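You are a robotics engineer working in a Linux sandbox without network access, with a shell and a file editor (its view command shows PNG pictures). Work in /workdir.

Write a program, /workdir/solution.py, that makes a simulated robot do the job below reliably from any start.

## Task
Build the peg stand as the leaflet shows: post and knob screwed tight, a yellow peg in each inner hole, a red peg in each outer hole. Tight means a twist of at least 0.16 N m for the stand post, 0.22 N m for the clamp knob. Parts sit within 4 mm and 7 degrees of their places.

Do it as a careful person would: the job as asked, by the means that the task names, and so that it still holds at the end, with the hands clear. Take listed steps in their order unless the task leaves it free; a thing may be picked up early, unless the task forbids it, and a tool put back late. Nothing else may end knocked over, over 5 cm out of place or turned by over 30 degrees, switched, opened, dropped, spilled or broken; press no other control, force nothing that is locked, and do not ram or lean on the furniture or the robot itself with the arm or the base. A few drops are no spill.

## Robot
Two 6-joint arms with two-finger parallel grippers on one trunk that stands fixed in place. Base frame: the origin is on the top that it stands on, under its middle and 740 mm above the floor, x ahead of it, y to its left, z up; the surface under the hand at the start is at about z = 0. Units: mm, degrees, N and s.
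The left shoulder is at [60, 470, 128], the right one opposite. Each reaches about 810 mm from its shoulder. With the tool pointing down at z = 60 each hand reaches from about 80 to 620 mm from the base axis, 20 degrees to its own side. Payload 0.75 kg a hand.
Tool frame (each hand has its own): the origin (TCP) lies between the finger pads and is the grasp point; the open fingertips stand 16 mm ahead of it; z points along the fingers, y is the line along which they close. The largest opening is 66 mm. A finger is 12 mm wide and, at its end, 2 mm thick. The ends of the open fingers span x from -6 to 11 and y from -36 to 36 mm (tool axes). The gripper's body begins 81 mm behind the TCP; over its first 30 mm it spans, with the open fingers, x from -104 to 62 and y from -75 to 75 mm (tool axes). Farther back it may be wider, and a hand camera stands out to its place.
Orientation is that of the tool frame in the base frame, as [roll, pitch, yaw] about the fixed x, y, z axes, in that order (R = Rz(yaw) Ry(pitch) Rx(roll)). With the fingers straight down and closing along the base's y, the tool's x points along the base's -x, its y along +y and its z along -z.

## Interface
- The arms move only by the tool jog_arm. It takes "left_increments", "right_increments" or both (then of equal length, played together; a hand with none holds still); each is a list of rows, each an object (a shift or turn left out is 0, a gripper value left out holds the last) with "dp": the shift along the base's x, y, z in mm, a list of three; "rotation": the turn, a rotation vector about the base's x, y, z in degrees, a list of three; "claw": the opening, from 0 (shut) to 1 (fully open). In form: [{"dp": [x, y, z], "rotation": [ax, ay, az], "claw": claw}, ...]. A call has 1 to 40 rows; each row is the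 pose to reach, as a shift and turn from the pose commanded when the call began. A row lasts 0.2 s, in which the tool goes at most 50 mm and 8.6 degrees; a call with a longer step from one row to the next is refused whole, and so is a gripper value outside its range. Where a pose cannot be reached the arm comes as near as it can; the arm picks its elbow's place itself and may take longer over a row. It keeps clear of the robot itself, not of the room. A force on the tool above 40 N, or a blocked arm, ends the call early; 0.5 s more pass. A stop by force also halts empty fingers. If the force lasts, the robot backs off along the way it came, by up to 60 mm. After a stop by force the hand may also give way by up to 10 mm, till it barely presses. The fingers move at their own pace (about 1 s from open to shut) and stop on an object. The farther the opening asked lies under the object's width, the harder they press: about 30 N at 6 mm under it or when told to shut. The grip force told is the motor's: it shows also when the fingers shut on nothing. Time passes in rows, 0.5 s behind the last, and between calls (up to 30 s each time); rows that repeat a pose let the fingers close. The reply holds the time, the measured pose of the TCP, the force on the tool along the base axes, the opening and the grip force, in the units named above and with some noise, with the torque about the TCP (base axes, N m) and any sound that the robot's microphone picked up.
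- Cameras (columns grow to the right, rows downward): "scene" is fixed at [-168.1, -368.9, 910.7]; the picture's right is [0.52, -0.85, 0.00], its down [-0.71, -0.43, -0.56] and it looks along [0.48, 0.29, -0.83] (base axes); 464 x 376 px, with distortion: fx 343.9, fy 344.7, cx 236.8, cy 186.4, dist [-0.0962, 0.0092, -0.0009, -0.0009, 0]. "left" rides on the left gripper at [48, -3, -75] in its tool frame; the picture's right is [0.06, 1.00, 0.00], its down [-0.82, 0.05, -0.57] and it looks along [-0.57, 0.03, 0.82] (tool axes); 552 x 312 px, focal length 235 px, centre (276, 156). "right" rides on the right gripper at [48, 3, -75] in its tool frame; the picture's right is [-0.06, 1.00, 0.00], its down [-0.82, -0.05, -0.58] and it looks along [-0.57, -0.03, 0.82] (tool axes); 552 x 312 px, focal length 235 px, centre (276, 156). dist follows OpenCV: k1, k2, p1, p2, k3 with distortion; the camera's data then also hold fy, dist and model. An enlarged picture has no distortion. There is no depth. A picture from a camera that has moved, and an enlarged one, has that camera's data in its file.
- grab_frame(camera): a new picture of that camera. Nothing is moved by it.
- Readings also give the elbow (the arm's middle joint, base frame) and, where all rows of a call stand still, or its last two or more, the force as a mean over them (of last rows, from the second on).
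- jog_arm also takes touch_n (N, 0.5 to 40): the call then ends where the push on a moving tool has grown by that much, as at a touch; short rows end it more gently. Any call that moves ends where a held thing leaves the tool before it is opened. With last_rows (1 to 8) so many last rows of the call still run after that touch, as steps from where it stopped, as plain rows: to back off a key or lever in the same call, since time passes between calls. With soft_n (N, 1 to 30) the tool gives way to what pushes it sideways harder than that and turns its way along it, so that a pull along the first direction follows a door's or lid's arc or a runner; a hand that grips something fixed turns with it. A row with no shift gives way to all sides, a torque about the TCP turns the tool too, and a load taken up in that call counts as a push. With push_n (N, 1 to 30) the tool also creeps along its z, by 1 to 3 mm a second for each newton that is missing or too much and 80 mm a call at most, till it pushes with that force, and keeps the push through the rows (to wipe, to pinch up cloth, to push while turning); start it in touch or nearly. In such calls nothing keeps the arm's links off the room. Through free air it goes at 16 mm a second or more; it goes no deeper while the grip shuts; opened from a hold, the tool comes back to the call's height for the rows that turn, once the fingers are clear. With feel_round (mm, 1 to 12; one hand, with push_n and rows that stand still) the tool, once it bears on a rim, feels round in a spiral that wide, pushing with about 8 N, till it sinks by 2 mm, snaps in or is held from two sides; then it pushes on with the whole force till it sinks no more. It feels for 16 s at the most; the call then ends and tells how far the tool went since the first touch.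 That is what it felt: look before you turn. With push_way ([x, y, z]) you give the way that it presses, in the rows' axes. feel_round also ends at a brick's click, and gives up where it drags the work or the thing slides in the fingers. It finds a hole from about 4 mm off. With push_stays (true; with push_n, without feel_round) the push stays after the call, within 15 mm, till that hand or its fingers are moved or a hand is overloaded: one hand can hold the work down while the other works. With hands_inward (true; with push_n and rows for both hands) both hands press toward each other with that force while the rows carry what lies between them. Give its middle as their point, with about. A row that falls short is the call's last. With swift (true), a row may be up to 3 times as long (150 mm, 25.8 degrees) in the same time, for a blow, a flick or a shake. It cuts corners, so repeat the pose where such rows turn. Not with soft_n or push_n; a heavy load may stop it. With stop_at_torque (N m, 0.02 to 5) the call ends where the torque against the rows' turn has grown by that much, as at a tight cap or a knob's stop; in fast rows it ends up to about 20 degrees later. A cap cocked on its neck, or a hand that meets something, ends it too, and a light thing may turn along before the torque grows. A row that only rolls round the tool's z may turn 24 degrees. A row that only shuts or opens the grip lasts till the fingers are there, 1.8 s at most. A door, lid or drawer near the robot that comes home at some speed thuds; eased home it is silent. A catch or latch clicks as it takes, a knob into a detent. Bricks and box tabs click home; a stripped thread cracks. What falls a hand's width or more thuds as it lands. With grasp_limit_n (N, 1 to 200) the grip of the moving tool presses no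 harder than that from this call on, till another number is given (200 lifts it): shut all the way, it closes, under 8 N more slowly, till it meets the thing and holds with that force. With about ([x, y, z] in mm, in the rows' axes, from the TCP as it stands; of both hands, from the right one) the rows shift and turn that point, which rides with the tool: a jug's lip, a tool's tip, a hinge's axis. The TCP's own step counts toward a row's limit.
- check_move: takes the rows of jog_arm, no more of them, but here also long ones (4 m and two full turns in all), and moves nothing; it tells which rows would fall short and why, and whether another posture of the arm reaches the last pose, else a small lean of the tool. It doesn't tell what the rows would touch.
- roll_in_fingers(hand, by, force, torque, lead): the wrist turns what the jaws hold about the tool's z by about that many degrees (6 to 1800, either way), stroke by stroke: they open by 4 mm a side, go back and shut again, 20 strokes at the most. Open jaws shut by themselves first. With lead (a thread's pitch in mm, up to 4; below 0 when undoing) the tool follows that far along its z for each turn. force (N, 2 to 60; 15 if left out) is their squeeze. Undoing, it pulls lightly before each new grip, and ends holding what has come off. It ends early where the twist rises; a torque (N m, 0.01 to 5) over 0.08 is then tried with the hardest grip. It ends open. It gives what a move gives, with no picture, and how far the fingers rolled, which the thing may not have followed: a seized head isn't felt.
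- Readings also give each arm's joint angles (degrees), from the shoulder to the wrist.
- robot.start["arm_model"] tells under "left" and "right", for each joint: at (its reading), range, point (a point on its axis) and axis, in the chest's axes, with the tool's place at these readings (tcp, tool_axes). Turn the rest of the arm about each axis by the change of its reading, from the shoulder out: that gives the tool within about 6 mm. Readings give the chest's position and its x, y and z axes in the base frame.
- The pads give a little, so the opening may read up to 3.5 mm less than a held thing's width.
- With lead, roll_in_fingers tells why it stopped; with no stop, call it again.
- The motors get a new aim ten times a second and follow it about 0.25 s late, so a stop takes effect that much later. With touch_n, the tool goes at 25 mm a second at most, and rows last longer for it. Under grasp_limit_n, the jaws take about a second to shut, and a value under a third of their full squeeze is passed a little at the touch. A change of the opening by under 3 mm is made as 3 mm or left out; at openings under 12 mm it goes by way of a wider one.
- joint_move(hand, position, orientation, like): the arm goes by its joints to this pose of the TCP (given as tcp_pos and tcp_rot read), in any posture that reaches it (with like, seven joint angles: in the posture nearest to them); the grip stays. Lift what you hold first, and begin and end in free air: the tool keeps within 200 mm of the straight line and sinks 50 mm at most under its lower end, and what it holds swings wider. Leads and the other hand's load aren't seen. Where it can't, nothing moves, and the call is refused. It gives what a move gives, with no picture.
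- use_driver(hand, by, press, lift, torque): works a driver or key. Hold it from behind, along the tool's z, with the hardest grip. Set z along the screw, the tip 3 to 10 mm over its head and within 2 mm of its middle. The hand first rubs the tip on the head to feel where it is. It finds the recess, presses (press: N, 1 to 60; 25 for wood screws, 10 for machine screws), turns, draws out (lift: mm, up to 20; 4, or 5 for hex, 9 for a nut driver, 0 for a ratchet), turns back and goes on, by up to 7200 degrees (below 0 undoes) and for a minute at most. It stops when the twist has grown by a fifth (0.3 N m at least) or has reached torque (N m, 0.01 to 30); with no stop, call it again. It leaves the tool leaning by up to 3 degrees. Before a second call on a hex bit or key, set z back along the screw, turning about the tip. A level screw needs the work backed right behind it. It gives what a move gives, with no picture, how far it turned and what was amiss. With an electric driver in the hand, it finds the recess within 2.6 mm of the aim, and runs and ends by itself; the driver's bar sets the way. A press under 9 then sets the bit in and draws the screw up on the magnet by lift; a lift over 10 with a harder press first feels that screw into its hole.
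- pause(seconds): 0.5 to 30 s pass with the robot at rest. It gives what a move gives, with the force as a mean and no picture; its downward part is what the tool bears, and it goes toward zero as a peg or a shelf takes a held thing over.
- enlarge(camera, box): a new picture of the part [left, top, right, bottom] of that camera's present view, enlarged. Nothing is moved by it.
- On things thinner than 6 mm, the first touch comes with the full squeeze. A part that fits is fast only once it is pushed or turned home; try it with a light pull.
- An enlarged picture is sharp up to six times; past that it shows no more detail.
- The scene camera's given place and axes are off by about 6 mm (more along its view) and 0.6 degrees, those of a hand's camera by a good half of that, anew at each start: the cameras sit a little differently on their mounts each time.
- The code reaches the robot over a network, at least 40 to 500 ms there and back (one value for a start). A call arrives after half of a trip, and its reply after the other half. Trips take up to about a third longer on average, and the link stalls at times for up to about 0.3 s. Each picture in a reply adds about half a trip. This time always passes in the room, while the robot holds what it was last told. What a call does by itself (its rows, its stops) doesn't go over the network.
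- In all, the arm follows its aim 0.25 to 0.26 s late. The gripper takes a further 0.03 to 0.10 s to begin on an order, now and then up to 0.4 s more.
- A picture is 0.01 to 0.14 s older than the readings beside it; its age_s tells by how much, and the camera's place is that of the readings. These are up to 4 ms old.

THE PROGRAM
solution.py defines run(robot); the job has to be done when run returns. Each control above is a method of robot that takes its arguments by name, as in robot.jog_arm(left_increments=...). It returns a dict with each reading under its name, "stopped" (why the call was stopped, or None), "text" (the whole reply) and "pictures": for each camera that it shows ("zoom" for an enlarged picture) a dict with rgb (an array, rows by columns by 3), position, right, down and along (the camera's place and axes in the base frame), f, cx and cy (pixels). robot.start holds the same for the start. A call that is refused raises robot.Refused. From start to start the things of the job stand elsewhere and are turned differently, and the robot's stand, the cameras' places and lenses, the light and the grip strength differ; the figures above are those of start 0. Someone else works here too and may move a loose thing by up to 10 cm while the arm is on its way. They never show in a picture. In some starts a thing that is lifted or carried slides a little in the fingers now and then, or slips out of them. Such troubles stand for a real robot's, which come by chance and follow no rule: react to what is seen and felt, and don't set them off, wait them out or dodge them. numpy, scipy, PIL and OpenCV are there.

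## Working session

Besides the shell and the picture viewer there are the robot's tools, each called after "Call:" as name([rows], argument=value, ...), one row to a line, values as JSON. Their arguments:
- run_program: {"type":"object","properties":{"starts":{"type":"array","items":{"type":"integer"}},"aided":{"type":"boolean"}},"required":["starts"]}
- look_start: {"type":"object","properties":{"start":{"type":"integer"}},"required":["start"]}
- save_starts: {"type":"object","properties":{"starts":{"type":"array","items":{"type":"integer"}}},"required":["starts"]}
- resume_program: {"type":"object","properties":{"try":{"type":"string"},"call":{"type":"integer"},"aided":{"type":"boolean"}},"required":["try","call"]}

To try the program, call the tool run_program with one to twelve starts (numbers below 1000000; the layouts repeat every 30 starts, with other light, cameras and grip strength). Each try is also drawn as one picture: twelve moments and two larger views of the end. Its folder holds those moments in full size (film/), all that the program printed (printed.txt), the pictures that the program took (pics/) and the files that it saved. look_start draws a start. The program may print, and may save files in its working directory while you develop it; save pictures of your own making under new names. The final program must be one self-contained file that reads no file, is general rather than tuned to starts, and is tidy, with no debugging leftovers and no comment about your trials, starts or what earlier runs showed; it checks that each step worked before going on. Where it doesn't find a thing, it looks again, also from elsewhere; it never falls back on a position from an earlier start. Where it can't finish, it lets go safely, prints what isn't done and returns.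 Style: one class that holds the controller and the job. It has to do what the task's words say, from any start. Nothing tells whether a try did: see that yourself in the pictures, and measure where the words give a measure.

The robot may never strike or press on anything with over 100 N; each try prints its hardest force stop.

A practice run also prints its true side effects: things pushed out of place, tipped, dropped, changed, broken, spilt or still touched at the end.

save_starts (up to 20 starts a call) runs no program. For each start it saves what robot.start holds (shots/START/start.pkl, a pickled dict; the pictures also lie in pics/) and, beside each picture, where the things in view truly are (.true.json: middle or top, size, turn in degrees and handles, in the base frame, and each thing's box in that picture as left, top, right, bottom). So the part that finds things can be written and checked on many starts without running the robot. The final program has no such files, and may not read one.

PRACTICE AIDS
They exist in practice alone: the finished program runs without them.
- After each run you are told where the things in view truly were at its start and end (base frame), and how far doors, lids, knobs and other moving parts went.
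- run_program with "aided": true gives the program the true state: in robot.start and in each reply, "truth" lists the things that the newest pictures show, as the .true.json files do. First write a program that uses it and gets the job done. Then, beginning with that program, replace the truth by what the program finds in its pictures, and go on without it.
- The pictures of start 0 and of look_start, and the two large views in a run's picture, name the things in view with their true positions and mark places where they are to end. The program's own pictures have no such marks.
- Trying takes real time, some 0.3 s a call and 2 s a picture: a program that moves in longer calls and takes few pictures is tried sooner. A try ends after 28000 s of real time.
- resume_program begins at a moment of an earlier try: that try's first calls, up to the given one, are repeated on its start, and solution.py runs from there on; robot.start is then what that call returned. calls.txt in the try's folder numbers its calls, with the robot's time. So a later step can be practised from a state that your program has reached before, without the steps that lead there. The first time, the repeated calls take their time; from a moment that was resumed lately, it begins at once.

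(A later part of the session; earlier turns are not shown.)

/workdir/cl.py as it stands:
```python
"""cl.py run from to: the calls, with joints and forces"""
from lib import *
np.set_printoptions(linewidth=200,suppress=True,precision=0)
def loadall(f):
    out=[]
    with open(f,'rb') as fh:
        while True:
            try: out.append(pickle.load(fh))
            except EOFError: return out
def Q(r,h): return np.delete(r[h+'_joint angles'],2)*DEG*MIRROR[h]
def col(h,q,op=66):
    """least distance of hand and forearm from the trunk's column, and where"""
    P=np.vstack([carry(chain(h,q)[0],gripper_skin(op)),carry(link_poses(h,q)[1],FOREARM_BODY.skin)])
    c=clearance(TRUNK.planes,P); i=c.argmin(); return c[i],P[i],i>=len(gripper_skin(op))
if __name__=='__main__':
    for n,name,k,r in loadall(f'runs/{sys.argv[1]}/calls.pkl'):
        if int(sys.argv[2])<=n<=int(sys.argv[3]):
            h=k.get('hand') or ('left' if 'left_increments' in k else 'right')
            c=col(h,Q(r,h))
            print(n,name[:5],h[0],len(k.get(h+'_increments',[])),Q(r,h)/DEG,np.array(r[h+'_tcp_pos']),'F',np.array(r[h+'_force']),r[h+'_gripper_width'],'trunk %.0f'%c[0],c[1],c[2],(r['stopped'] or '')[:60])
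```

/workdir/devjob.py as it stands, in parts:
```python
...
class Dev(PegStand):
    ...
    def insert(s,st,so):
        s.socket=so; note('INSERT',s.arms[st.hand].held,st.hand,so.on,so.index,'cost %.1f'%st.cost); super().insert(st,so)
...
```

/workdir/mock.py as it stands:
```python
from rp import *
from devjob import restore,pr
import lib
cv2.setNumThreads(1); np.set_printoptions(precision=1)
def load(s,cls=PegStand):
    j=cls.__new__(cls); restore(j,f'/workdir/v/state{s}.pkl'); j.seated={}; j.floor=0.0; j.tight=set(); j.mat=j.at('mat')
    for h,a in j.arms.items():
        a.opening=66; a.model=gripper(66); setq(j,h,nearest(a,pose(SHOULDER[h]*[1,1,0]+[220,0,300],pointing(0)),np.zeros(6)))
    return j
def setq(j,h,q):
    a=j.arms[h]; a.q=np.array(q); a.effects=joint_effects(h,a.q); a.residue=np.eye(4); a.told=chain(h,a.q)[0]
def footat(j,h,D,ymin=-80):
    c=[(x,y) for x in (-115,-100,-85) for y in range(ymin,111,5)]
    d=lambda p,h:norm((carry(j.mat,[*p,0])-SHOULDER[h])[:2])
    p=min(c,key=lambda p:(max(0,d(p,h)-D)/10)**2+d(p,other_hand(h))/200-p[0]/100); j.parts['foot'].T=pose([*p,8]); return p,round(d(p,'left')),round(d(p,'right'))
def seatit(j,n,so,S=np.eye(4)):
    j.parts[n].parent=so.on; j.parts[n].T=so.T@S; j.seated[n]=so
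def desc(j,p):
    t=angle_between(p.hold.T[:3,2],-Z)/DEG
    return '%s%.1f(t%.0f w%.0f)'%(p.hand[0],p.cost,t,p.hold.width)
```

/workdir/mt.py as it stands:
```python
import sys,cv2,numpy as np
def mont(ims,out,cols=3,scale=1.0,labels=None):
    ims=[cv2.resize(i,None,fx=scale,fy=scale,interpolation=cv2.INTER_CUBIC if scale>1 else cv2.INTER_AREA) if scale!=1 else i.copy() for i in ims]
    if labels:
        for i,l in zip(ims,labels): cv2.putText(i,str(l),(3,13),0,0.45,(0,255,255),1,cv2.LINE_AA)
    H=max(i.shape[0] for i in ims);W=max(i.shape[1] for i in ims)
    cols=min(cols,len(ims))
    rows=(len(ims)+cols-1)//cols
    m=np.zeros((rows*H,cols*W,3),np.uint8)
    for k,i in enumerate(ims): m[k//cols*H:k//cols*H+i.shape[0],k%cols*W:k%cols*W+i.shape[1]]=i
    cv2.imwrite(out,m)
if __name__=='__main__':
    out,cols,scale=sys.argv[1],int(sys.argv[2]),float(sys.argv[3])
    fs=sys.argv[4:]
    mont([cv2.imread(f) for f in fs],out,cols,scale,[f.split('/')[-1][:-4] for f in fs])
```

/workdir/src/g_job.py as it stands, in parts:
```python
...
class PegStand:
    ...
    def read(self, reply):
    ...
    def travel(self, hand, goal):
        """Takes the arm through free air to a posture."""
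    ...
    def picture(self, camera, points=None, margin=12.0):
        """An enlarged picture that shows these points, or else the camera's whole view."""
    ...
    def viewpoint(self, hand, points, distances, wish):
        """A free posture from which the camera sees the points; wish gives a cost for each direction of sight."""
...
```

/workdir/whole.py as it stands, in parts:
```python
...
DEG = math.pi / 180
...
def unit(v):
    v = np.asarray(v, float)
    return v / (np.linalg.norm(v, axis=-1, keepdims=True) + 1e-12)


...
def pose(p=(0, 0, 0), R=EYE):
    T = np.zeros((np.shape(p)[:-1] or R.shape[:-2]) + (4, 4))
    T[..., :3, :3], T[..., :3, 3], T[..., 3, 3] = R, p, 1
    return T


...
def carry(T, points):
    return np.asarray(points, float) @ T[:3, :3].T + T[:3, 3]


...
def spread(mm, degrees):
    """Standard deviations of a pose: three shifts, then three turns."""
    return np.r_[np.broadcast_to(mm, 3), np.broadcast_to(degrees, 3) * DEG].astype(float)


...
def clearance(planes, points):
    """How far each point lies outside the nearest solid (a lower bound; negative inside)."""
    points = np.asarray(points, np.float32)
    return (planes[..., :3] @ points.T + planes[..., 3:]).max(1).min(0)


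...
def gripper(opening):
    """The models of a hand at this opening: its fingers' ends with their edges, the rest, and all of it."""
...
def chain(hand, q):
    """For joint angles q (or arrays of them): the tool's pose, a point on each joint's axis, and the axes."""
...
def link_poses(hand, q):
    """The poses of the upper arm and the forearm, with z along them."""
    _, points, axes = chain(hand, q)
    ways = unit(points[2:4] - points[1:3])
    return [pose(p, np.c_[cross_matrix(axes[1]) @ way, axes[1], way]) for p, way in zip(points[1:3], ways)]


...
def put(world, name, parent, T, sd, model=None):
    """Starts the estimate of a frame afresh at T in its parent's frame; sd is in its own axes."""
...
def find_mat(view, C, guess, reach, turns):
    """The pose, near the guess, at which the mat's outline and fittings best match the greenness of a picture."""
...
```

```bash
cd /workdir && cat > t24.py <<'E'
import re,glob,sys
import numpy as np
for d in sorted(glob.glob(f'runs/{sys.argv[1]}_*')):
    L=open(d+'/log.txt').read().split('\n'); out=[]
    for i,l in enumerate(L):
        if 'checkpoint' in l:
            m=[re.search(r'(yellow|red) \d true \[(.*?)\] tilt (\d+).*err \[(.*?)\]',x) for x in L[i-2:i]]
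            m=[x for x in m if x]; t=re.search(r'tip \[(.*?)\]',L[i-1])
            if m and t: out.append('%s%d/%.1f%s'%(m[0][1][0],float(m[0][2].split()[2])-(243 if m[0][1]=='yellow' else 242),float(t[1].split()[2]),'P' if 'press_home' in L[i+1] else ''))
    print(d[-7:],' '.join(out))
E
python t24.py 038; ./lg 038_start64 527 570 150 | grep -E "tip|glide|travel|PICK|INSERT|PUT|jaws" | sed -E 's/true.*\|//; s/\] \[[-0-9. ]+\] F/] F/' | tail -12;  ./lg 038_start64 720 759 150 | grep -E "tip|glide|travel|PICK|INSERT|PUT|jaws" | sed -E 's/true.*\|//; s/\] \[[-0-9. ]+\] F/] F/'
```

```text
_start2 y0/-0.5 y2/1.8 y2/1.5 y0/-0.3 r-1/-0.3 r1/1.4 r-1/0.0 r0/0.2
start60 y1/0.6 y0/0.3 y2/2.0 y0/0.1 r4/5.4P r4/4.0P r0/0.5 r2/1.9 r0/0.3 r0/-0.5
start61 y1/1.0 y4/3.3P y0/0.5 y1/1.1 y0/-0.3 r0/-0.3 r-1/-0.1 r0/-0.4 r-1/-0.6
start64 y2/2.0 y4/3.4P y3/2.4 y0/-0.1 y2/1.4 r6/5.9P r3/3.5P r0/0.7 r4/4.6P r-1/-0.3 r-1/0.4 r0/0.9
start68 y0/0.1 y2/2.0 y1/0.9 y0/-0.6 r1/1.0 r0/0.8 r-1/-0.2 r-1/-0.8
start71 y2/1.7 y0/-0.0 y0/-0.3 y0/-0.2 r6/6.4P r2/2.7P r-1/0.0 r5/5.5P r0/0.9 r2/2.3 r-1/-0.2
start72 y2/1.6 y0/-0.4 y0/-0.3 y0/0.3 r2/1.8 r-1/-0.2 r0/0.1 r-1/-0.5
start73 y1/1.0 y3/3.1P y0/0.6 y0/-0.5 y0/-0.2 r3/3.9P r0/1.3 r3/3.5P r1/1.3 r-1/-0.3 r0/-0.4
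start75 y0/-0.3 y4/3.6P y2/1.4 y0/-0.1 y0/-0.3 r0/0.5 r0/0.6 r0/1.0 r-1/-0.6
start76 y2/1.6 y0/-0.2 y0/-0.1 y0/0.3 r1/1.2 r-1/0.3 r-1/-0.1 r0/0.3
start77 y0/0.1 y2/1.6 y5/5.1P y2/1.7 y1/1.2 r0/0.2 r-1/0.1
start82 
[560 912s] glide r [0.4 0.3 -3.9] err [0.5 -0.8 -1.9] F [0.4 -1.2 -3.5] 
[561 913s] glide r [-0.5 0.8 -0.6] err [0.2 -0.1 1.1] F [3.1 3.3 0.7] 
[562 915s] glide r [0.2 -0.4 -16.2] err [-1.6 0.8 0.4] F [4.9 11.7 7.1] push
[563 915s] arm 3  tip [1.4 1.7 50.7] lean [-0.1 -0.3] sd [0.8 0.5 0.3]
[564 918s] glide r [2.2 -1.8 -52.2] err [0.2 0.3 8.4] F [4. 6.5 7.4] push
[565 918s] arm 3  tip [2.2 -0.7 7.5] lean [-2.4 1.2] sd [0.7 0.4 0.4]
[566 920s] glide r [0.2 -0.4 -11.] err [0.5 0.3 6.] F [3.4 9. 6.5] push
[567 920s] arm 3  tip [3.1 -1.6 2.7] lean [-3.4 1.8] sd [0.7 0.4 0.4]
[568 922s] jaws r 41.0 -> 41.4 0.1
[569 924s] glide r [4.1 -34.9 42.3] err [-0.4 1.4 2.6] F [-0.2 0.9 -3.9] 
[570 924s] arm 3  tip [2.8 -0.9 2.] lean [-2.9 2.1] sd [0.8 0.5 0.5]
[570 924s] PICK yellow 2 right cost 0.0 w 25 T [-3.2 -0.9 80.3] tilt 40
[720 1188s] glide r [3.5 2.6 -14.5] err [-0.1 -2. 1.7] F [-0.5 1.3 -1.6] 
[721 1189s] glide r [0.2 2.1 6.8] err [1.2 1.4 -1.3] F [-7. -11.1 -8.7] 
[722 1191s] glide r [-1.3 -1.4 -4.7] err [0.4 0.2 -0.2] F [8.7 13.7 8.2] 
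[723 1192s] glide r [-0.3 -0.2 -17.4] err [-0.4 -0.6 -0.7] F [8.8 12.8 7.8] push
[724 1192s] arm 1  tip [-0.5 -0.6 49.9] lean [0.1 -0.] sd [0.8 0.8 0.4]
[725 1196s] glide r [-0.8 0.3 -51.4] err [0.3 -2.3 10.7] F [7.7 10.8 7.8] push
[726 1196s] arm 1  tip [0.7 0.4 10.3] lean [-1.3 -0.8] sd [0.6 0.7 0.4]
[727 1198s] glide r [-0.3 -0.1 -13.8] err [0.5 -1.6 10.4] F [6.2 10.3 8.3] push
[728 1198s] arm 1  tip [1.9 0.8 6.8] lean [-2.6 -1.2] sd [0.6 0.7 0.5]
[729 1199s] jaws r 41.0 -> 40.5 0.0
[730 1201s] glide r [-21.3 -28.4 42.] err [0.2 -1.9 -0.4] F [3.3 6.6 1.7] 
[731 1201s] arm 1  tip [2.4 0.2 5.9] lean [-2.4 -1.8] sd [0.7 0.8 0.5]
[732 1207s] travel r park [-10.2 -25. 101.1 3.7 103.1 -4.1] calls 1 miss 8.1 cpu 0.0
[733 1208s] jaws l 66 -> 65.8 0.0
[734 1211s] travel l approach [-51. 7.1 65.7 -10.2 68.8 19.6] calls 1 miss 12.3 cpu 0.0
[736 1214s] jaws l 3 -> 2.5 0.1
[737 1216s] glide l [7.1 -31.3 -38.5] err [-2.3 -0.5 0.3] F [2.7 -1.6 3.8] 
[738 1217s] glide l [2.3 0.5 -9.3] err [1.5 1.4 1.2] F [5.9 -9.2 5.2] 
[739 1218s] glide l [0. 0. -6.9] err [0.1 0.3 3.7] F [5.8 -6.6 8.4] push
[740 1220s] glide l [0. 0. 20.] err [-0.2 -0. -0.3] F [-6.3 7.9 -7.6] 
[741 1221s] glide l [-9.5 20.4 26.8] err [-0.3 -0.9 -0.7] F [-1.1 -0.9 -3.6] 
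[742 1222s] jaws l 66 -> 65.8 0.1
[743 1224s] travel l watch [-51.7 -5.9 86.8 -8. 52.4 12.8] calls 1 miss 7.5 cpu 0.0
[744 1224s] arm 1  tip [0. -0. 16.] lean [0. 0.] sd [2.4 2.4 4.]
[745 1225s] jaws l 66 -> 65.8 0.0
[746 1230s] travel l watch [-28.5 14.2 70.3 -57. 80.4 140.2] calls 1 miss 4.2 cpu 0.0
[747 1230s] arm 1  tip [3.2 -0.9 3.5] lean [-4.2 0.4] sd [0.6 0.9 0.5]
[748 1232s] jaws l 66 -> 65.8 0.0
[749 1237s] travel l approach [-54.2 21.5 38.8 -3.6 92.4 15.2] calls 1 miss 3.6 cpu 0.0
[751 1240s] jaws l 3 -> 3.9 0.1
[752 1242s] glide l [13.2 -19.4 -44.3] err [1. -0.6 -0.4] F [0.4 -2.2 4.3] 
[753 1243s] glide l [-1. 0.6 -8.6] err [-1.6 -0.9 0.6] F [9. -11.8 7.4] 
[754 1244s] glide l [0. 0. -4.3] err [-0.3 1.6 -0.2] F [6.3 -9.1 10.5] push
[755 1245s] glide l [0. 0. 20.] err [0.7 1. -0.5] F [-7.9 11.6 -8.6] 
[756 1247s] glide l [-6.6 13.8 31.5] err [1.3 -1. -5.9] F [-5.7 6.6 -8.3] 
[757 1248s] jaws l 66 -> 66.0 0.0
[758 1251s] travel l watch [-27.6 26.5 51.8 -59.5 97. 23.5] calls 1 miss 3.8 cpu 0.0
[759 1251s] arm 1  tip [0.6 -1. 0.7] lean [-1.7 1.1] sd [0.4 1.1 0.6]
[759 1251s] PICK red 4 right cost 0.1 w 25 T [3.8 -2.2 79.6] tilt 50
```

```bash
cd /workdir && ls -lat v | head -70 | awk '{print $5,$8,$9}' | tr '\n' ';'; ls pics | head -20; ls runs | head -20; ls runs/001*/pics runs/002*/pics | head -60
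```

```text
  ;4096 03:59 ..;864860 03:57 m.png;4096 02:40 .;1464275 00:09 m2.png;107557 17:31 A.pkl;221266 17:30 rows.pkl;897 16:55 b.txt;781 16:54 a.txt;7127237 15:40 state24.pkl;7127237 15:40 state22.pkl;7127237 15:40 state21.pkl;7127237 15:40 state20.pkl;7127237 15:40 state18.pkl;7127237 15:40 state11.pkl;7127237 15:40 state10.pkl;7127237 15:40 state9.pkl;7127237 15:40 state6.pkl;7127237 15:40 state3.pkl;7127237 15:40 state2.pkl;7127237 15:40 state1.pkl;7127075 15:28 state26.pkl;7127075 15:28 state13.pkl;7127075 15:28 state23.pkl;7127075 15:27 state12.pkl;7127075 15:27 state19.pkl;7127075 15:27 state8.pkl;7127075 15:27 state17.pkl;7127075 15:27 state7.pkl;7110241 15:27 state16.pkl;7127075 15:27 state5.pkl;7127075 15:26 state4.pkl;7127075 15:26 state15.pkl;7127075 15:26 state14.pkl;7127075 15:26 state0.pkl;597 15:25 o1.txt;597 15:25 o2.txt;1296165 15:23 a.png;2064256 12:14 id_005_start10_right.png;1968494 12:14 id_005_start10_left.png;1879086 12:14 id_005_start2_right.png;1806394 12:14 id_005_start2_left.png;1972460 12:14 id_005_start0_right.png;1974100 12:14 id_005_start0_left.png;1452815 12:11 g_knob.png;1508831 12:11 g_peg.png;1412107 12:11 g_arm.png;1502988 12:10 g_hub.png;231955 12:10 g_post.png;1535128 12:10 g_foot.png;1739892 12:10 b.png;2923904 11:42 m4.png;2797409 11:42 m3.png;2837127 11:42 m1.png;2802275 11:42 m0.png;003_start0
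004_start0
005_start0
005_start10
005_start2
006_start13
006_start4
007_start0
007_start2
008_start12
009_start12
010_start12
011_start12
012_start12
013_start12
014_start12
015_start12
016_start12
017_start12
018_start12ls: cannot access 'runs/001*/pics': No such file or directory
ls: cannot access 'runs/002*/pics': No such file or directory
```

```bash
cd /workdir && ls runs/003_start0 runs/003_start0/pics runs/004_start0/pics | grep -v json | tr '\n' ' '; ls v | tr '\n' ' '
```

```text
runs/003_start0: calls.txt film.png printed.txt solution.py A.pkl a.png a.txt b.png b.txt g_arm.png g_foot.png g_hub.png g_knob.png g_peg.png g_post.png id_005_start0_left.png id_005_start0_right.png id_005_start10_left.png id_005_start10_right.png id_005_start2_left.png id_005_start2_right.png m.png m0.png m1.png m2.png m3.png m4.png o1.txt o2.txt rows.pkl state0.pkl state1.pkl state10.pkl state11.pkl state12.pkl state13.pkl state14.pkl state15.pkl state16.pkl state17.pkl state18.pkl state19.pkl state2.pkl state20.pkl state21.pkl state22.pkl state23.pkl state24.pkl state26.pkl state3.pkl state4.pkl state5.pkl state6.pkl state7.pkl state8.pkl state9.pkl ls: cannot access 'runs/003_start0/pics': No such file or directory
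ls: cannot access 'runs/004_start0/pics': No such file or directory
```

```bash
cd /workdir && cat src/h_job.py; cat lib.py; df -h . | tail -1; du -sh runs
```

```text
    # ------------------------------------------------------------ finding the parts

    def look_down(self, hand, spot):
        """A picture of a spot on the table (in the mat's frame) from as steeply above as the hand can get."""
        point = carry(self.mat, [*spot, 20])
        self.travel(hand, self.viewpoint(hand, [point], (400, 440), lambda way: (np.arccos(-way[:, 2]) / (14 * DEG)) ** 2))
        if not self.arms[hand].oriented:
            wide = self.picture(hand)
            self.orient(wide, 90, 9)
            self.match(wide)
            self.arms[hand].oriented = True
        lens = self.lenses[hand]
        corners = sight_lines(lens, lens.size * [[0.2, 0], [0.8, 0.6]]) * 400
        view = self.picture(hand, carry(self.at(hand + " camera"), corners), 0)
        self.match(view)
        return view

    def overlook(self, *areas):
        """Pictures from the fixed camera of areas (x from, x to, y from, y to) in the mat's frame."""
        views = [self.picture("scene", carry(self.mat, block(*area, 0, 40))) for area in areas]
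        for view in views:
            self.match(view)
        return views

    def see_mat(self, moved):
        """Sees where the mat, which may have been dragged along, lies now."""
        loosen(self.world, "mat", spread((moved, moved, 0), (0, 0, moved / 8)), self.mat)
        self.overlook((-230, 200, -430, 430))

    def recognise(self, views, names=PARTS):
        """Seeks the missing parts in pictures: first those that fit well, then those that fit less well."""
        for view in views:
            colour_maps(view)
        for least in (0.66, 0.54):
            absent = set()
            for name in [name for name in names if name not in self.parts]:
                kind = PARTS[name]
                known = [(part.model, self.at(other, "mat")) for other, part in self.parts.items()]
                found = None if kind in absent else find_part(views, kind, known, least)
                if found is None:
                    absent.add(kind)
                    continue
                part = self.parts[name] = put(self.world, name, "mat", found.T, np.zeros(6), SHAPES[kind])
                self.world.cov[part.at, part.at] = 3 * found.cov
                loosen(self.world, name, spread(1.5, 0.7))

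    def survey(self):
        """Finds the mat, and then the parts, with both hands above the height of a standing post."""
        view = self.picture("scene")
        self.mat = find_mat(view, view.told, pose([380, 0, 0]), 200, np.arange(-30, 31) * DEG)
        put(self.world, "mat", None, self.mat, spread((20, 20, 0.3), (0.05, 0.05, 1.5)))
        for hand, arm in self.arms.items():
            raised = arm.q.copy()
            while chain(hand, raised)[0][2, 3] < CANOPY + 40 and raised[1] > JOINT_RANGE[1, 0]:
                raised[1] -= DEG
            self.swing(hand, raised)
        self.floor, views = CANOPY, []
        for hand in reversed(HANDS):
            self.park(other_hand(hand))
            views += [self.look_down(hand, spot) for spot in SPOTS[hand]]
            self.recognise(views, ["foot"])
        self.park("left")
        self.orient(self.picture("scene", carry(self.mat, MAT.corners), 30), 60, 2)
        self.recognise(views + self.overlook((-230, 200, -430, 10), (-230, 200, -10, 430)))
        try:
            for name in PARTS:
                if name not in self.parts:
                    self.seek(name, (-150, 170) if PARTS[name] == "arm" else (0, -150), views)
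        finally:
            self.floor = 0.0

    def seek(self, name, near, views=()):
        """Looks for a part from more and more places, the nearest to a spot (in the mat's frame) first."""
        views = list(views)
        for spot in [near, *sorted(SEARCH, key=lambda spot: norm(np.subtract(spot, near)))]:
            hand = min(HANDS, key=lambda h: norm(carry(self.mat, [*spot, 0]) - SHOULDER[h]))
            self.park(other_hand(hand))
            try:
                views.append(self.look_down(hand, spot))
            except Trouble:
                continue
            self.recognise(views[-6:])
            if name in self.parts:
                return
        raise Trouble(f"cannot find the {name}")
import glob,pickle,json,sys,os,time
_src=''.join(open(_f).read() for _f in sorted(glob.glob('/workdir/src/[a-z]_*.py')))
try:
    if open('/workdir/whole.py').read()!=_src: raise OSError
except OSError: open('/workdir/whole.py','w').write(_src)
exec(compile(_src,'/workdir/whole.py','exec'))
from mt import mont
def draw(view,edges,im=None,col=None,k=1):
    if im is None: im=cv2.resize(np.clip(view.rgb,0,255).astype(np.uint8)[...,::-1],None,fx=k,fy=k,interpolation=cv2.INTER_CUBIC).copy()
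    if edges is None: return im
    tr=getattr(edges,'trust',np.ones(len(edges.pixels)))
    for p,t in zip(edges.pixels,tr):
        c=col or ((255,0,255) if t>0.5 else (0,0,255))
        cv2.circle(im,tuple((((p+0.5)*k-0.5)*8).round().astype(int)),6,c,-1,cv2.LINE_AA,3)
    return im
/dev/vda        252G  7.8G   74G  10% /
6.0G	runs
```

```bash
cd /workdir && cat > solution.py <<'E'
import sys; sys.path.insert(0,'/workdir')
from lib import *
def run(robot):
    s=PegStand(robot)
    view=s.picture("scene")
    s.mat = find_mat(view, view.told, pose([380, 0, 0]), 200, np.arange(-30, 31) * DEG)
    put(s.world, "mat", None, s.mat, spread((20, 20, 0.3), (0.05, 0.05, 1.5)))
    s.floor=80
    c=carry(s.mat,[215,205,140]); want=s.mat[:3,:3]@unit([1,0,-0.35])
    s.travel('left',s.viewpoint('left',[c],(300,330),lambda w:(np.arccos((w@want).clip(-1,1))/(8*DEG))**2))
    v=s.picture('left'); cv2.imwrite('all.png',np.clip(v.rgb,0,255).astype(np.uint8)[...,::-1])
    for i,(x,z) in enumerate(((235,220),(215,135),(197,55))):
        for j,y in enumerate((330,205,80)):
            v=s.picture('left',[carry(s.mat,[x,y,z])],55); cv2.imwrite(f'l{i}{j}.png',np.clip(v.rgb,0,255).astype(np.uint8)[...,::-1])
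E
```

```text
(no output)
```

Call:
run_program(starts=[73], aided=true)

```text
start 73: the program ran to its end; ended at 6 s after 12 calls; force stops 0; side effects: none; picture: runs/039_start73/film.png
truly, at the start (base frame, mm): weighted foot middle [285.0, -38.0, 28.0], turned 75.0 degrees; arm hub middle [446.0, -16.0, 25.0], turned 14.0 degrees; peg arm middle [140.0, 253.0, 15.0], turned -90.0 degrees; yellow hanging peg middle [231.0, -196.0, 46.0], turned -88.0 degrees; red hanging peg middle [234.0, -296.0, 46.0], turned -88.0 degrees; peg arm middle [277.0, 121.0, 15.0], turned 1.0 degrees; yellow hanging peg middle [297.0, -244.0, 46.0], turned -88.0 degrees; red hanging peg middle [233.0, -246.0, 46.0], turned -88.0 degrees; peg arm middle [463.0, 286.0, 15.0], turned 129.0 degrees; yellow hanging peg middle [301.0, -344.0, 46.0], turned -88.0 degrees; red hanging peg middle [296.0, -194.0, 46.0], turned -88.0 degrees; peg arm middle [351.0, 289.0, 26.0], turned -55.0 degrees; yellow hanging peg middle [236.0, -346.0, 46.0], turned -88.0 degrees; red hanging peg middle [299.0, -294.0, 46.0], turned -88.0 degrees; stand post middle [460.0, -101.0, 21.0], turned -75.0 degrees; clamp knob middle [413.0, -270.0, 18.0], turned -88.0 degrees
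truly, at the end (base frame, mm): weighted foot middle [285.0, -38.0, 28.0], turned 75.0 degrees; arm hub middle [446.0, -16.0, 25.0], turned 14.0 degrees; peg arm middle [140.0, 253.0, 15.0], turned -90.0 degrees; yellow hanging peg middle [231.0, -196.0, 46.0], turned -88.0 degrees; red hanging peg middle [234.0, -296.0, 46.0], turned -88.0 degrees; peg arm middle [277.0, 121.0, 15.0], turned 1.0 degrees; yellow hanging peg middle [297.0, -244.0, 46.0], turned -88.0 degrees; red hanging peg middle [233.0, -246.0, 46.0], turned -88.0 degrees; peg arm middle [463.0, 286.0, 15.0], turned 129.0 degrees; yellow hanging peg middle [301.0, -344.0, 46.0], turned -88.0 degrees; red hanging peg middle [296.0, -194.0, 46.0], turned -88.0 degrees; peg arm middle [351.0, 289.0, 26.0], turned -55.0 degrees; yellow hanging peg middle [236.0, -346.0, 46.0], turned -88.0 degrees; red hanging peg middle [299.0, -294.0, 46.0], turned -88.0 degrees; stand post middle [460.0, -101.0, 21.0], turned -75.0 degrees; clamp knob middle [413.0, -270.0, 18.0], turned -88.0 degrees
```

```bash
cd /workdir && python mt.py v/m.png 3 1 runs/039_start73/l??.png && ls -la v/m.png
```

```text
-rw-r--r-- 1 agent agent 1796335 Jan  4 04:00 v/m.png
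```

View /workdir/v/m.png

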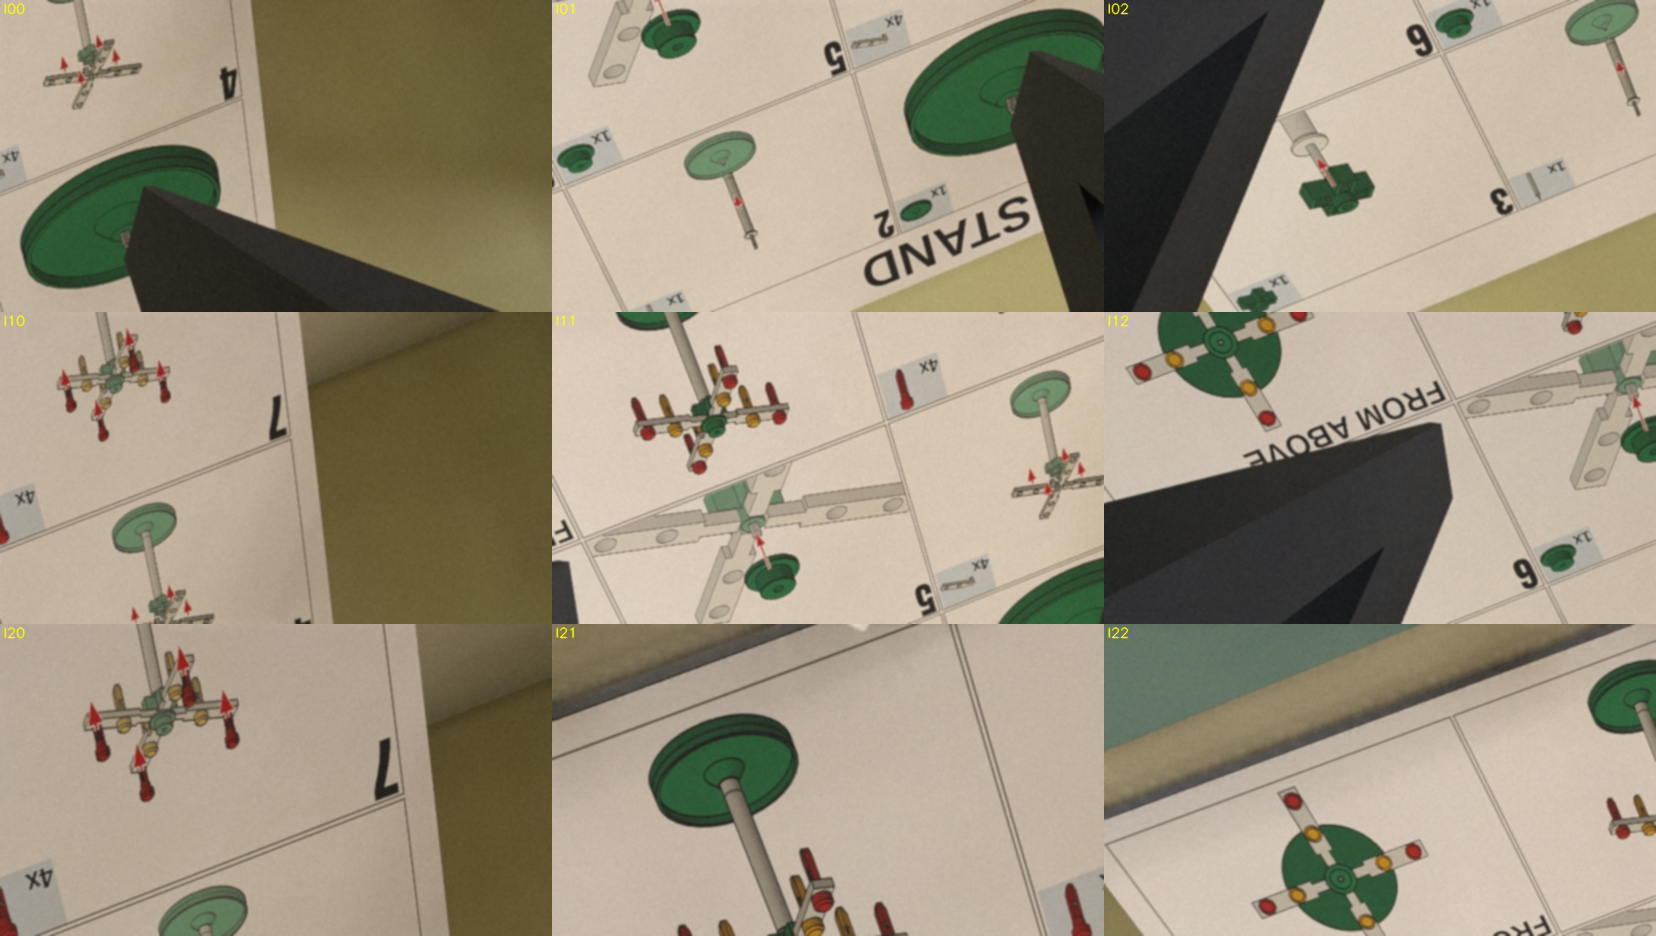

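```bash
cd /workdir && python - <<'E'
import cv2,numpy as np
def crop(f,c,ang,k,size):
    im=cv2.imread(f); M=cv2.getRotationMatrix2D(c,ang,k); M[:,2]+=np.array(size)/2-c
    return cv2.warpAffine(im,M,size,flags=cv2.INTER_LANCZOS4)
a=crop('runs/039_start73/l11.png',(160,92),160,4.5,(900,640)); b=crop('runs/039_start73/l20.png',(160,98),170,4,(700,640))
cv2.imwrite('v/m.png',np.hstack([a,b]))
E
ls runs/038_start64/pics | tail -12
```

```text
923_zoom.json
923_zoom.png
928_zoom.json
928_zoom.png
930_zoom.json
930_zoom.png
932_zoom.json
932_zoom.png
935_zoom.json
935_zoom.png
940_zoom.json
940_zoom.png
```

View /workdir/v/m.png

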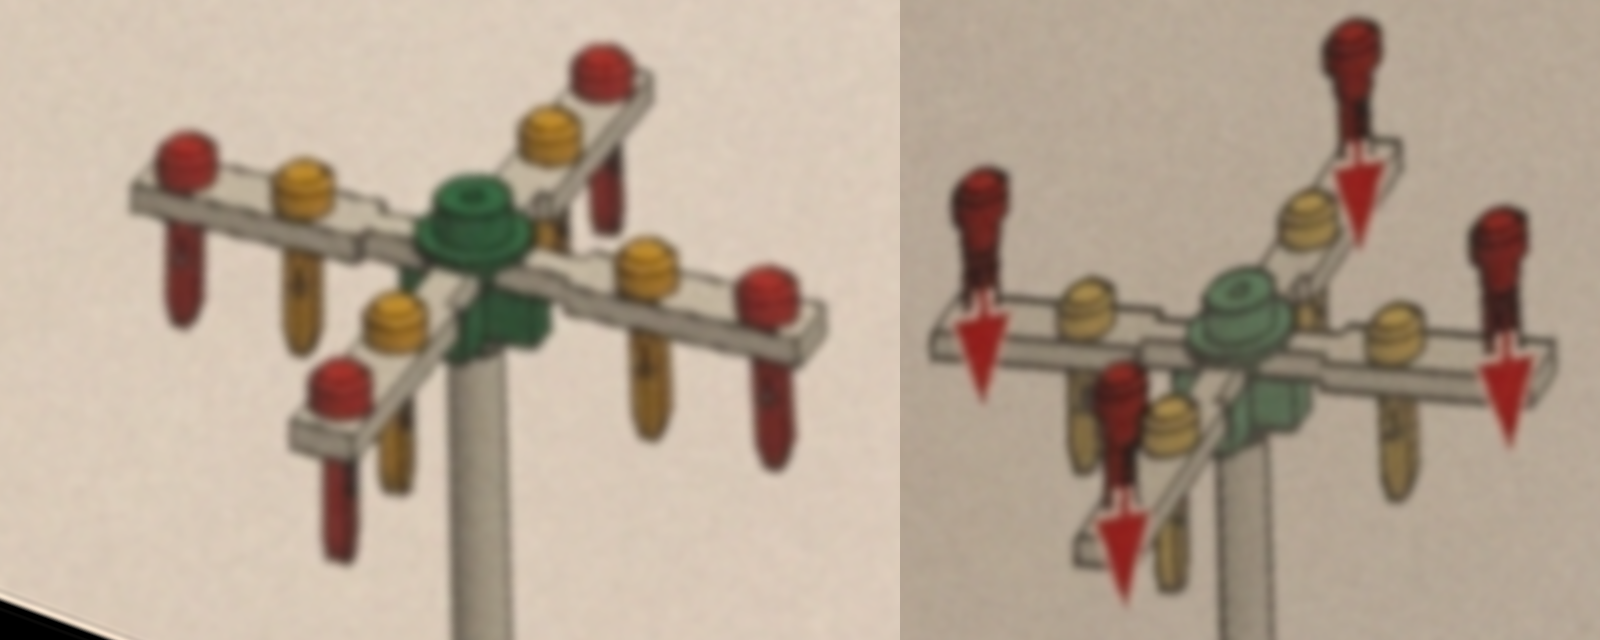

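```bash
cd /workdir && cat > t25.py <<'E'
from cl import *
np.set_printoptions(precision=1)
def own(h,q):
    T=chain(h,q)[0]; U=link_poses(h,q)[0]
    P=carry(inverse(T)@U,np.outer(np.arange(0,300,30),Z))
    return clearance(gripper(42).bulk.planes,P).min()
for q in ([12.3,-30.5,164.3,-94,-49.5,-125.9],[14,-31,163,-93,-48,-126],[26,-22,165,-72,-40,-141],[6.8,-14.3,153.2,-93.5,-53.3,-132.7]):
    q=np.array(q)*DEG; print(own('right',q),col('right',q))
for run in sorted(glob.glob('runs/038*')):
    C=loadall(run+'/calls.pkl'); R=np.array([[own(h,Q(r,h)),*Q(r,h)/DEG] for n,name,k,r in C for h in HANDS])
    print(run,R[R[:,0].argmin()],'q3',R[:,3].min(),R[:,3].max())
E
python t25.py; for d in runs/038*; do grep -B1 -E "jaws l 4[78]" $d/log.txt | grep -E "roll" | awk '$7>0.22{printf "%s/%s ",$5,$7}'; echo; done; sed -n 1,127p src/a_geo.py | grep -E "^def |^class |^import|^from" 
```

```text
66.92245 (np.float32(8.679163), array([ 133.6, -453.7,  177.8]), np.False_)
71.3593 (np.float32(14.382631), array([ 137.7, -449.4,  182.5]), np.False_)
56.96028 (np.float32(1.0437927), array([ 123.5, -446.2,  171. ]), np.False_)
92.39885 (np.float32(58.89279), array([ 174.5, -465.4,  228.9]), np.True_)
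runs/038_start2 [ 76.   56.5 -26.9 155.5 -68.6  22.1  93.3] q3 23.6 156.0
runs/038_start60 [ 92.   -2.3 -10.1 157.2  80.5  58.2  35.4] q3 21.8 157.2
runs/038_start61 [  80.5  -78.3  -10.6  161.1  -30.2  -42.5 -136.4] q3 32.3 161.1
runs/038_start64 [  80.6    1.5  -24.2  119.5   23.3  117.9 -143.3] q3 27.6 155.2
runs/038_start68 [  97.3   86.4  -11.5  142.2  -93.7   99.7 -115.9] q3 32.1 149.9
runs/038_start71 [104.6 -55.  -18.7 155.2 -16.   17.3   7.1] q3 33.8 155.2
runs/038_start72 [  79.9  -42.2  -27.1  145.1    2.    61.9 -123.9] q3 31.7 159.0
runs/038_start73 [ 92.4  25.1 -24.9 121.1  17.7 108.6  38. ] q3 34.1 140.6
runs/038_start75 [ 86.8 -61.3   3.2 159.  -16.4 -78.6 -22.1] q3 35.1 159.0
runs/038_start76 [ 75.5 -26.3 -28.  140.3  47.9 108.4  51.2] q3 21.2 145.5
runs/038_start77 [  54.9   31.5  -15.8  162.8  -61.   -38.6 -148.7] q3 33.7 164.7
runs/038_start82 [105.8 -65.1 -37.2 109.8  22.7 121.7 -55.7] q3 35.2 137.9
4/0.54 4/0.41 
5/0.35 10/0.36 
5/0.34 11/0.34 
5/0.33 10/0.42 
5/0.30 5/0.35 
4/0.28 10/0.40 
5/0.33 
4/0.31 5/0.33 
4/0.27 16/0.46 
10/0.26 21/0.42 
6/0.31 10/0.35 
4/0.29 
import collections
import contextlib
import functools
import itertools
import math
from types import SimpleNamespace as Record
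import cv2
import numpy as np
from numpy.linalg import inv as inverse
from scipy import ndimage
from scipy.optimize import linear_sum_assignment, linprog
from scipy.spatial import ConvexHull, cKDTree
from scipy.spatial.transform import Rotation
def unit(v):
def norm(v):
def turn(vector):
def turn_vector(R):
def hinge(axis, angle):
def pose(p=(0, 0, 0), R=EYE):
def spin(axis, angle, through=(0, 0, 0)):
def carry(T, points):
def shifted(T, by):
def nudge(delta):
def cross_matrix(v):
def adjoint(T):
def angle_between(a, b):
def shortest_turn(a, b):
def bearing(v):
def wrap(angle, period=2 * math.pi):
def spread(mm, degrees):
def between(A, B, share):
def gap_between(A, B):
def distance_to_way(point, start, end):
def cheapest(cost, most):
def pointing(azimuth, tilt=0.0, roll=0.0):
```

```bash
cd /workdir && ./lg 038_start73 500 511 120 | grep -E "roll|jaws"; for d in runs/038*; do grep -E "roll l 1(49|50) " $d/log.txt | awk '{printf "%s ",$7}'; echo; done; cat t11.py | head -40
```

```text
[502 872s] jaws l 0 -> 29.6 24.2
[503 873s] roll l 5 twist 0.33 F [-3.7 7.9 -3.4] open 29.6
[504 874s] jaws l 47.8 -> 47.6 0.1
[509 885s] jaws r 66 -> 66.1 0.0
0.02 0.03 -0.00 0.01 -0.02 0.05 0.05 0.06 0.04 0.02 
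0.07 0.04 0.01 0.05 0.00 0.07 0.07 0.03 0.03 0.05 
0.02 0.05 0.05 0.08 0.05 0.09 0.06 0.04 0.05 0.06 
0.01 0.05 0.01 0.01 0.01 0.04 0.03 0.05 0.03 0.01 
-0.01 0.05 0.02 0.03 -0.00 0.09 0.08 0.02 -0.01 0.02 
0.05 0.00 0.04 0.02 0.02 0.07 0.06 0.01 0.04 0.03 
0.08 0.04 0.04 0.04 0.09 0.07 0.02 0.06 0.09 0.07 
0.05 0.01 0.05 0.08 0.07 0.03 0.08 0.05 0.06 0.02 
0.02 -0.00 0.03 0.04 0.01 0.01 -0.00 0.08 0.07 0.04 
0.04 0.03 0.02 -0.03 0.06 0.01 0.06 0.05 -0.00 0.04 
0.01 0.03 -0.00 0.06 0.01 0.03 0.05 0.05 0.06 0.01 
-0.01 0.07 0.03 
from mock import *
import traceback
lib.note=lambda *a:0
class Mock(PegStand):
    def twist(s,h): return 1.0
    def lead(s,h,path,push=None,**k):
        if np.abs(np.diff([s.arms[h].q,*path],axis=0))[:,:5].max()>25*DEG: s.out.append('JUMP')
        setq(s,h,path[-1]); s.t+=.2*len(path)+.9; s.k+=('stop_at_torque' in k)
        return {'stopped':'torque' if 'stop_at_torque' in k and s.k%4==0 else None}
    def swing(s,h,g): s.t+=1.5+np.abs(g-s.arms[h].q)@LEVERS/250; setq(s,h,g); return True
    def set_jaws(s,h,o,force=200):
        a=s.arms[h]; s.t+=1.5
        if o==0:
            P=carry(inverse(s.at(h)),np.vstack([carry(s.at(n),skin(p.model.solids,2) if norm(carry(s.at(n),p.model.middle)-s.at(h)[:3,3])<p.model.radius+10 else p.model.skin) for n,p in s.parts.items()]))
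            P=P[(abs(P[:,0]-2)<5)&(P[:,2]<16)&(P[:,2]>-10)&(abs(P[:,1])<33)]; o=np.ptp(P[:,1])-1 if len(P) else 0
        a.opening=o; a.model=gripper(round(o*2)/2)
    def picture(s,*a,**k): s.t+=.4; s.pics+=1
    def match(s,*a,**k): return collections.defaultdict(lambda:.8,dict.fromkeys(s.parts,.8))
    def pick(s,n,st): s.out.append('%s%s'%(n[0].upper(),desc(s,st))); super().pick(n,st)
    def put_down(s,st): s.out.append('down'); super().put_down(st)
    def insert(s,st,so): s.out.append('>%.1f'%st.cost); super().insert(st,so)
    def slide_stand(s,*a): s.out.append('slide'); super().slide_stand(*a)
    def screw(s,n): s.out.append('screw'); s.k=0; super().screw(n)
for s in [int(a) for a in sys.argv[1:]]:
    if not os.path.exists(f'v/state{s}.pkl'): continue
    j=load(s,Mock); j.lost={}; j.inspected=False; j.out=[]; j.t=j.pics=j.k=0; t=time.time(); bad=0
    for n in PARTS:
        if n not in j.parts: j.parts[n]=put(j.world,n,'mat',pose([100,100,0])@lying('arm')[3],np.ones(6),SHAPES[PARTS[n]])
    for i in range(60):
        step=j.next_step()
        if not step or bad>2: break
        try: step()
        except Trouble as e:
            j.out.append('!!%s@%s'%(e,traceback.extract_tb(e.__traceback__)[-3].name)); bad+=1; j.recover()
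    import re
    print(s,re.sub(r'[YRA][lr][01]\.\d\(t\d+ w[12]5\) >[01]\.\d','.',' '.join(j.out)).replace(' w25','').replace(' w22',''),'| sim %.0f pics %d cpu %.0f'%(j.t,j.pics,time.time()-t),flush=True)
```

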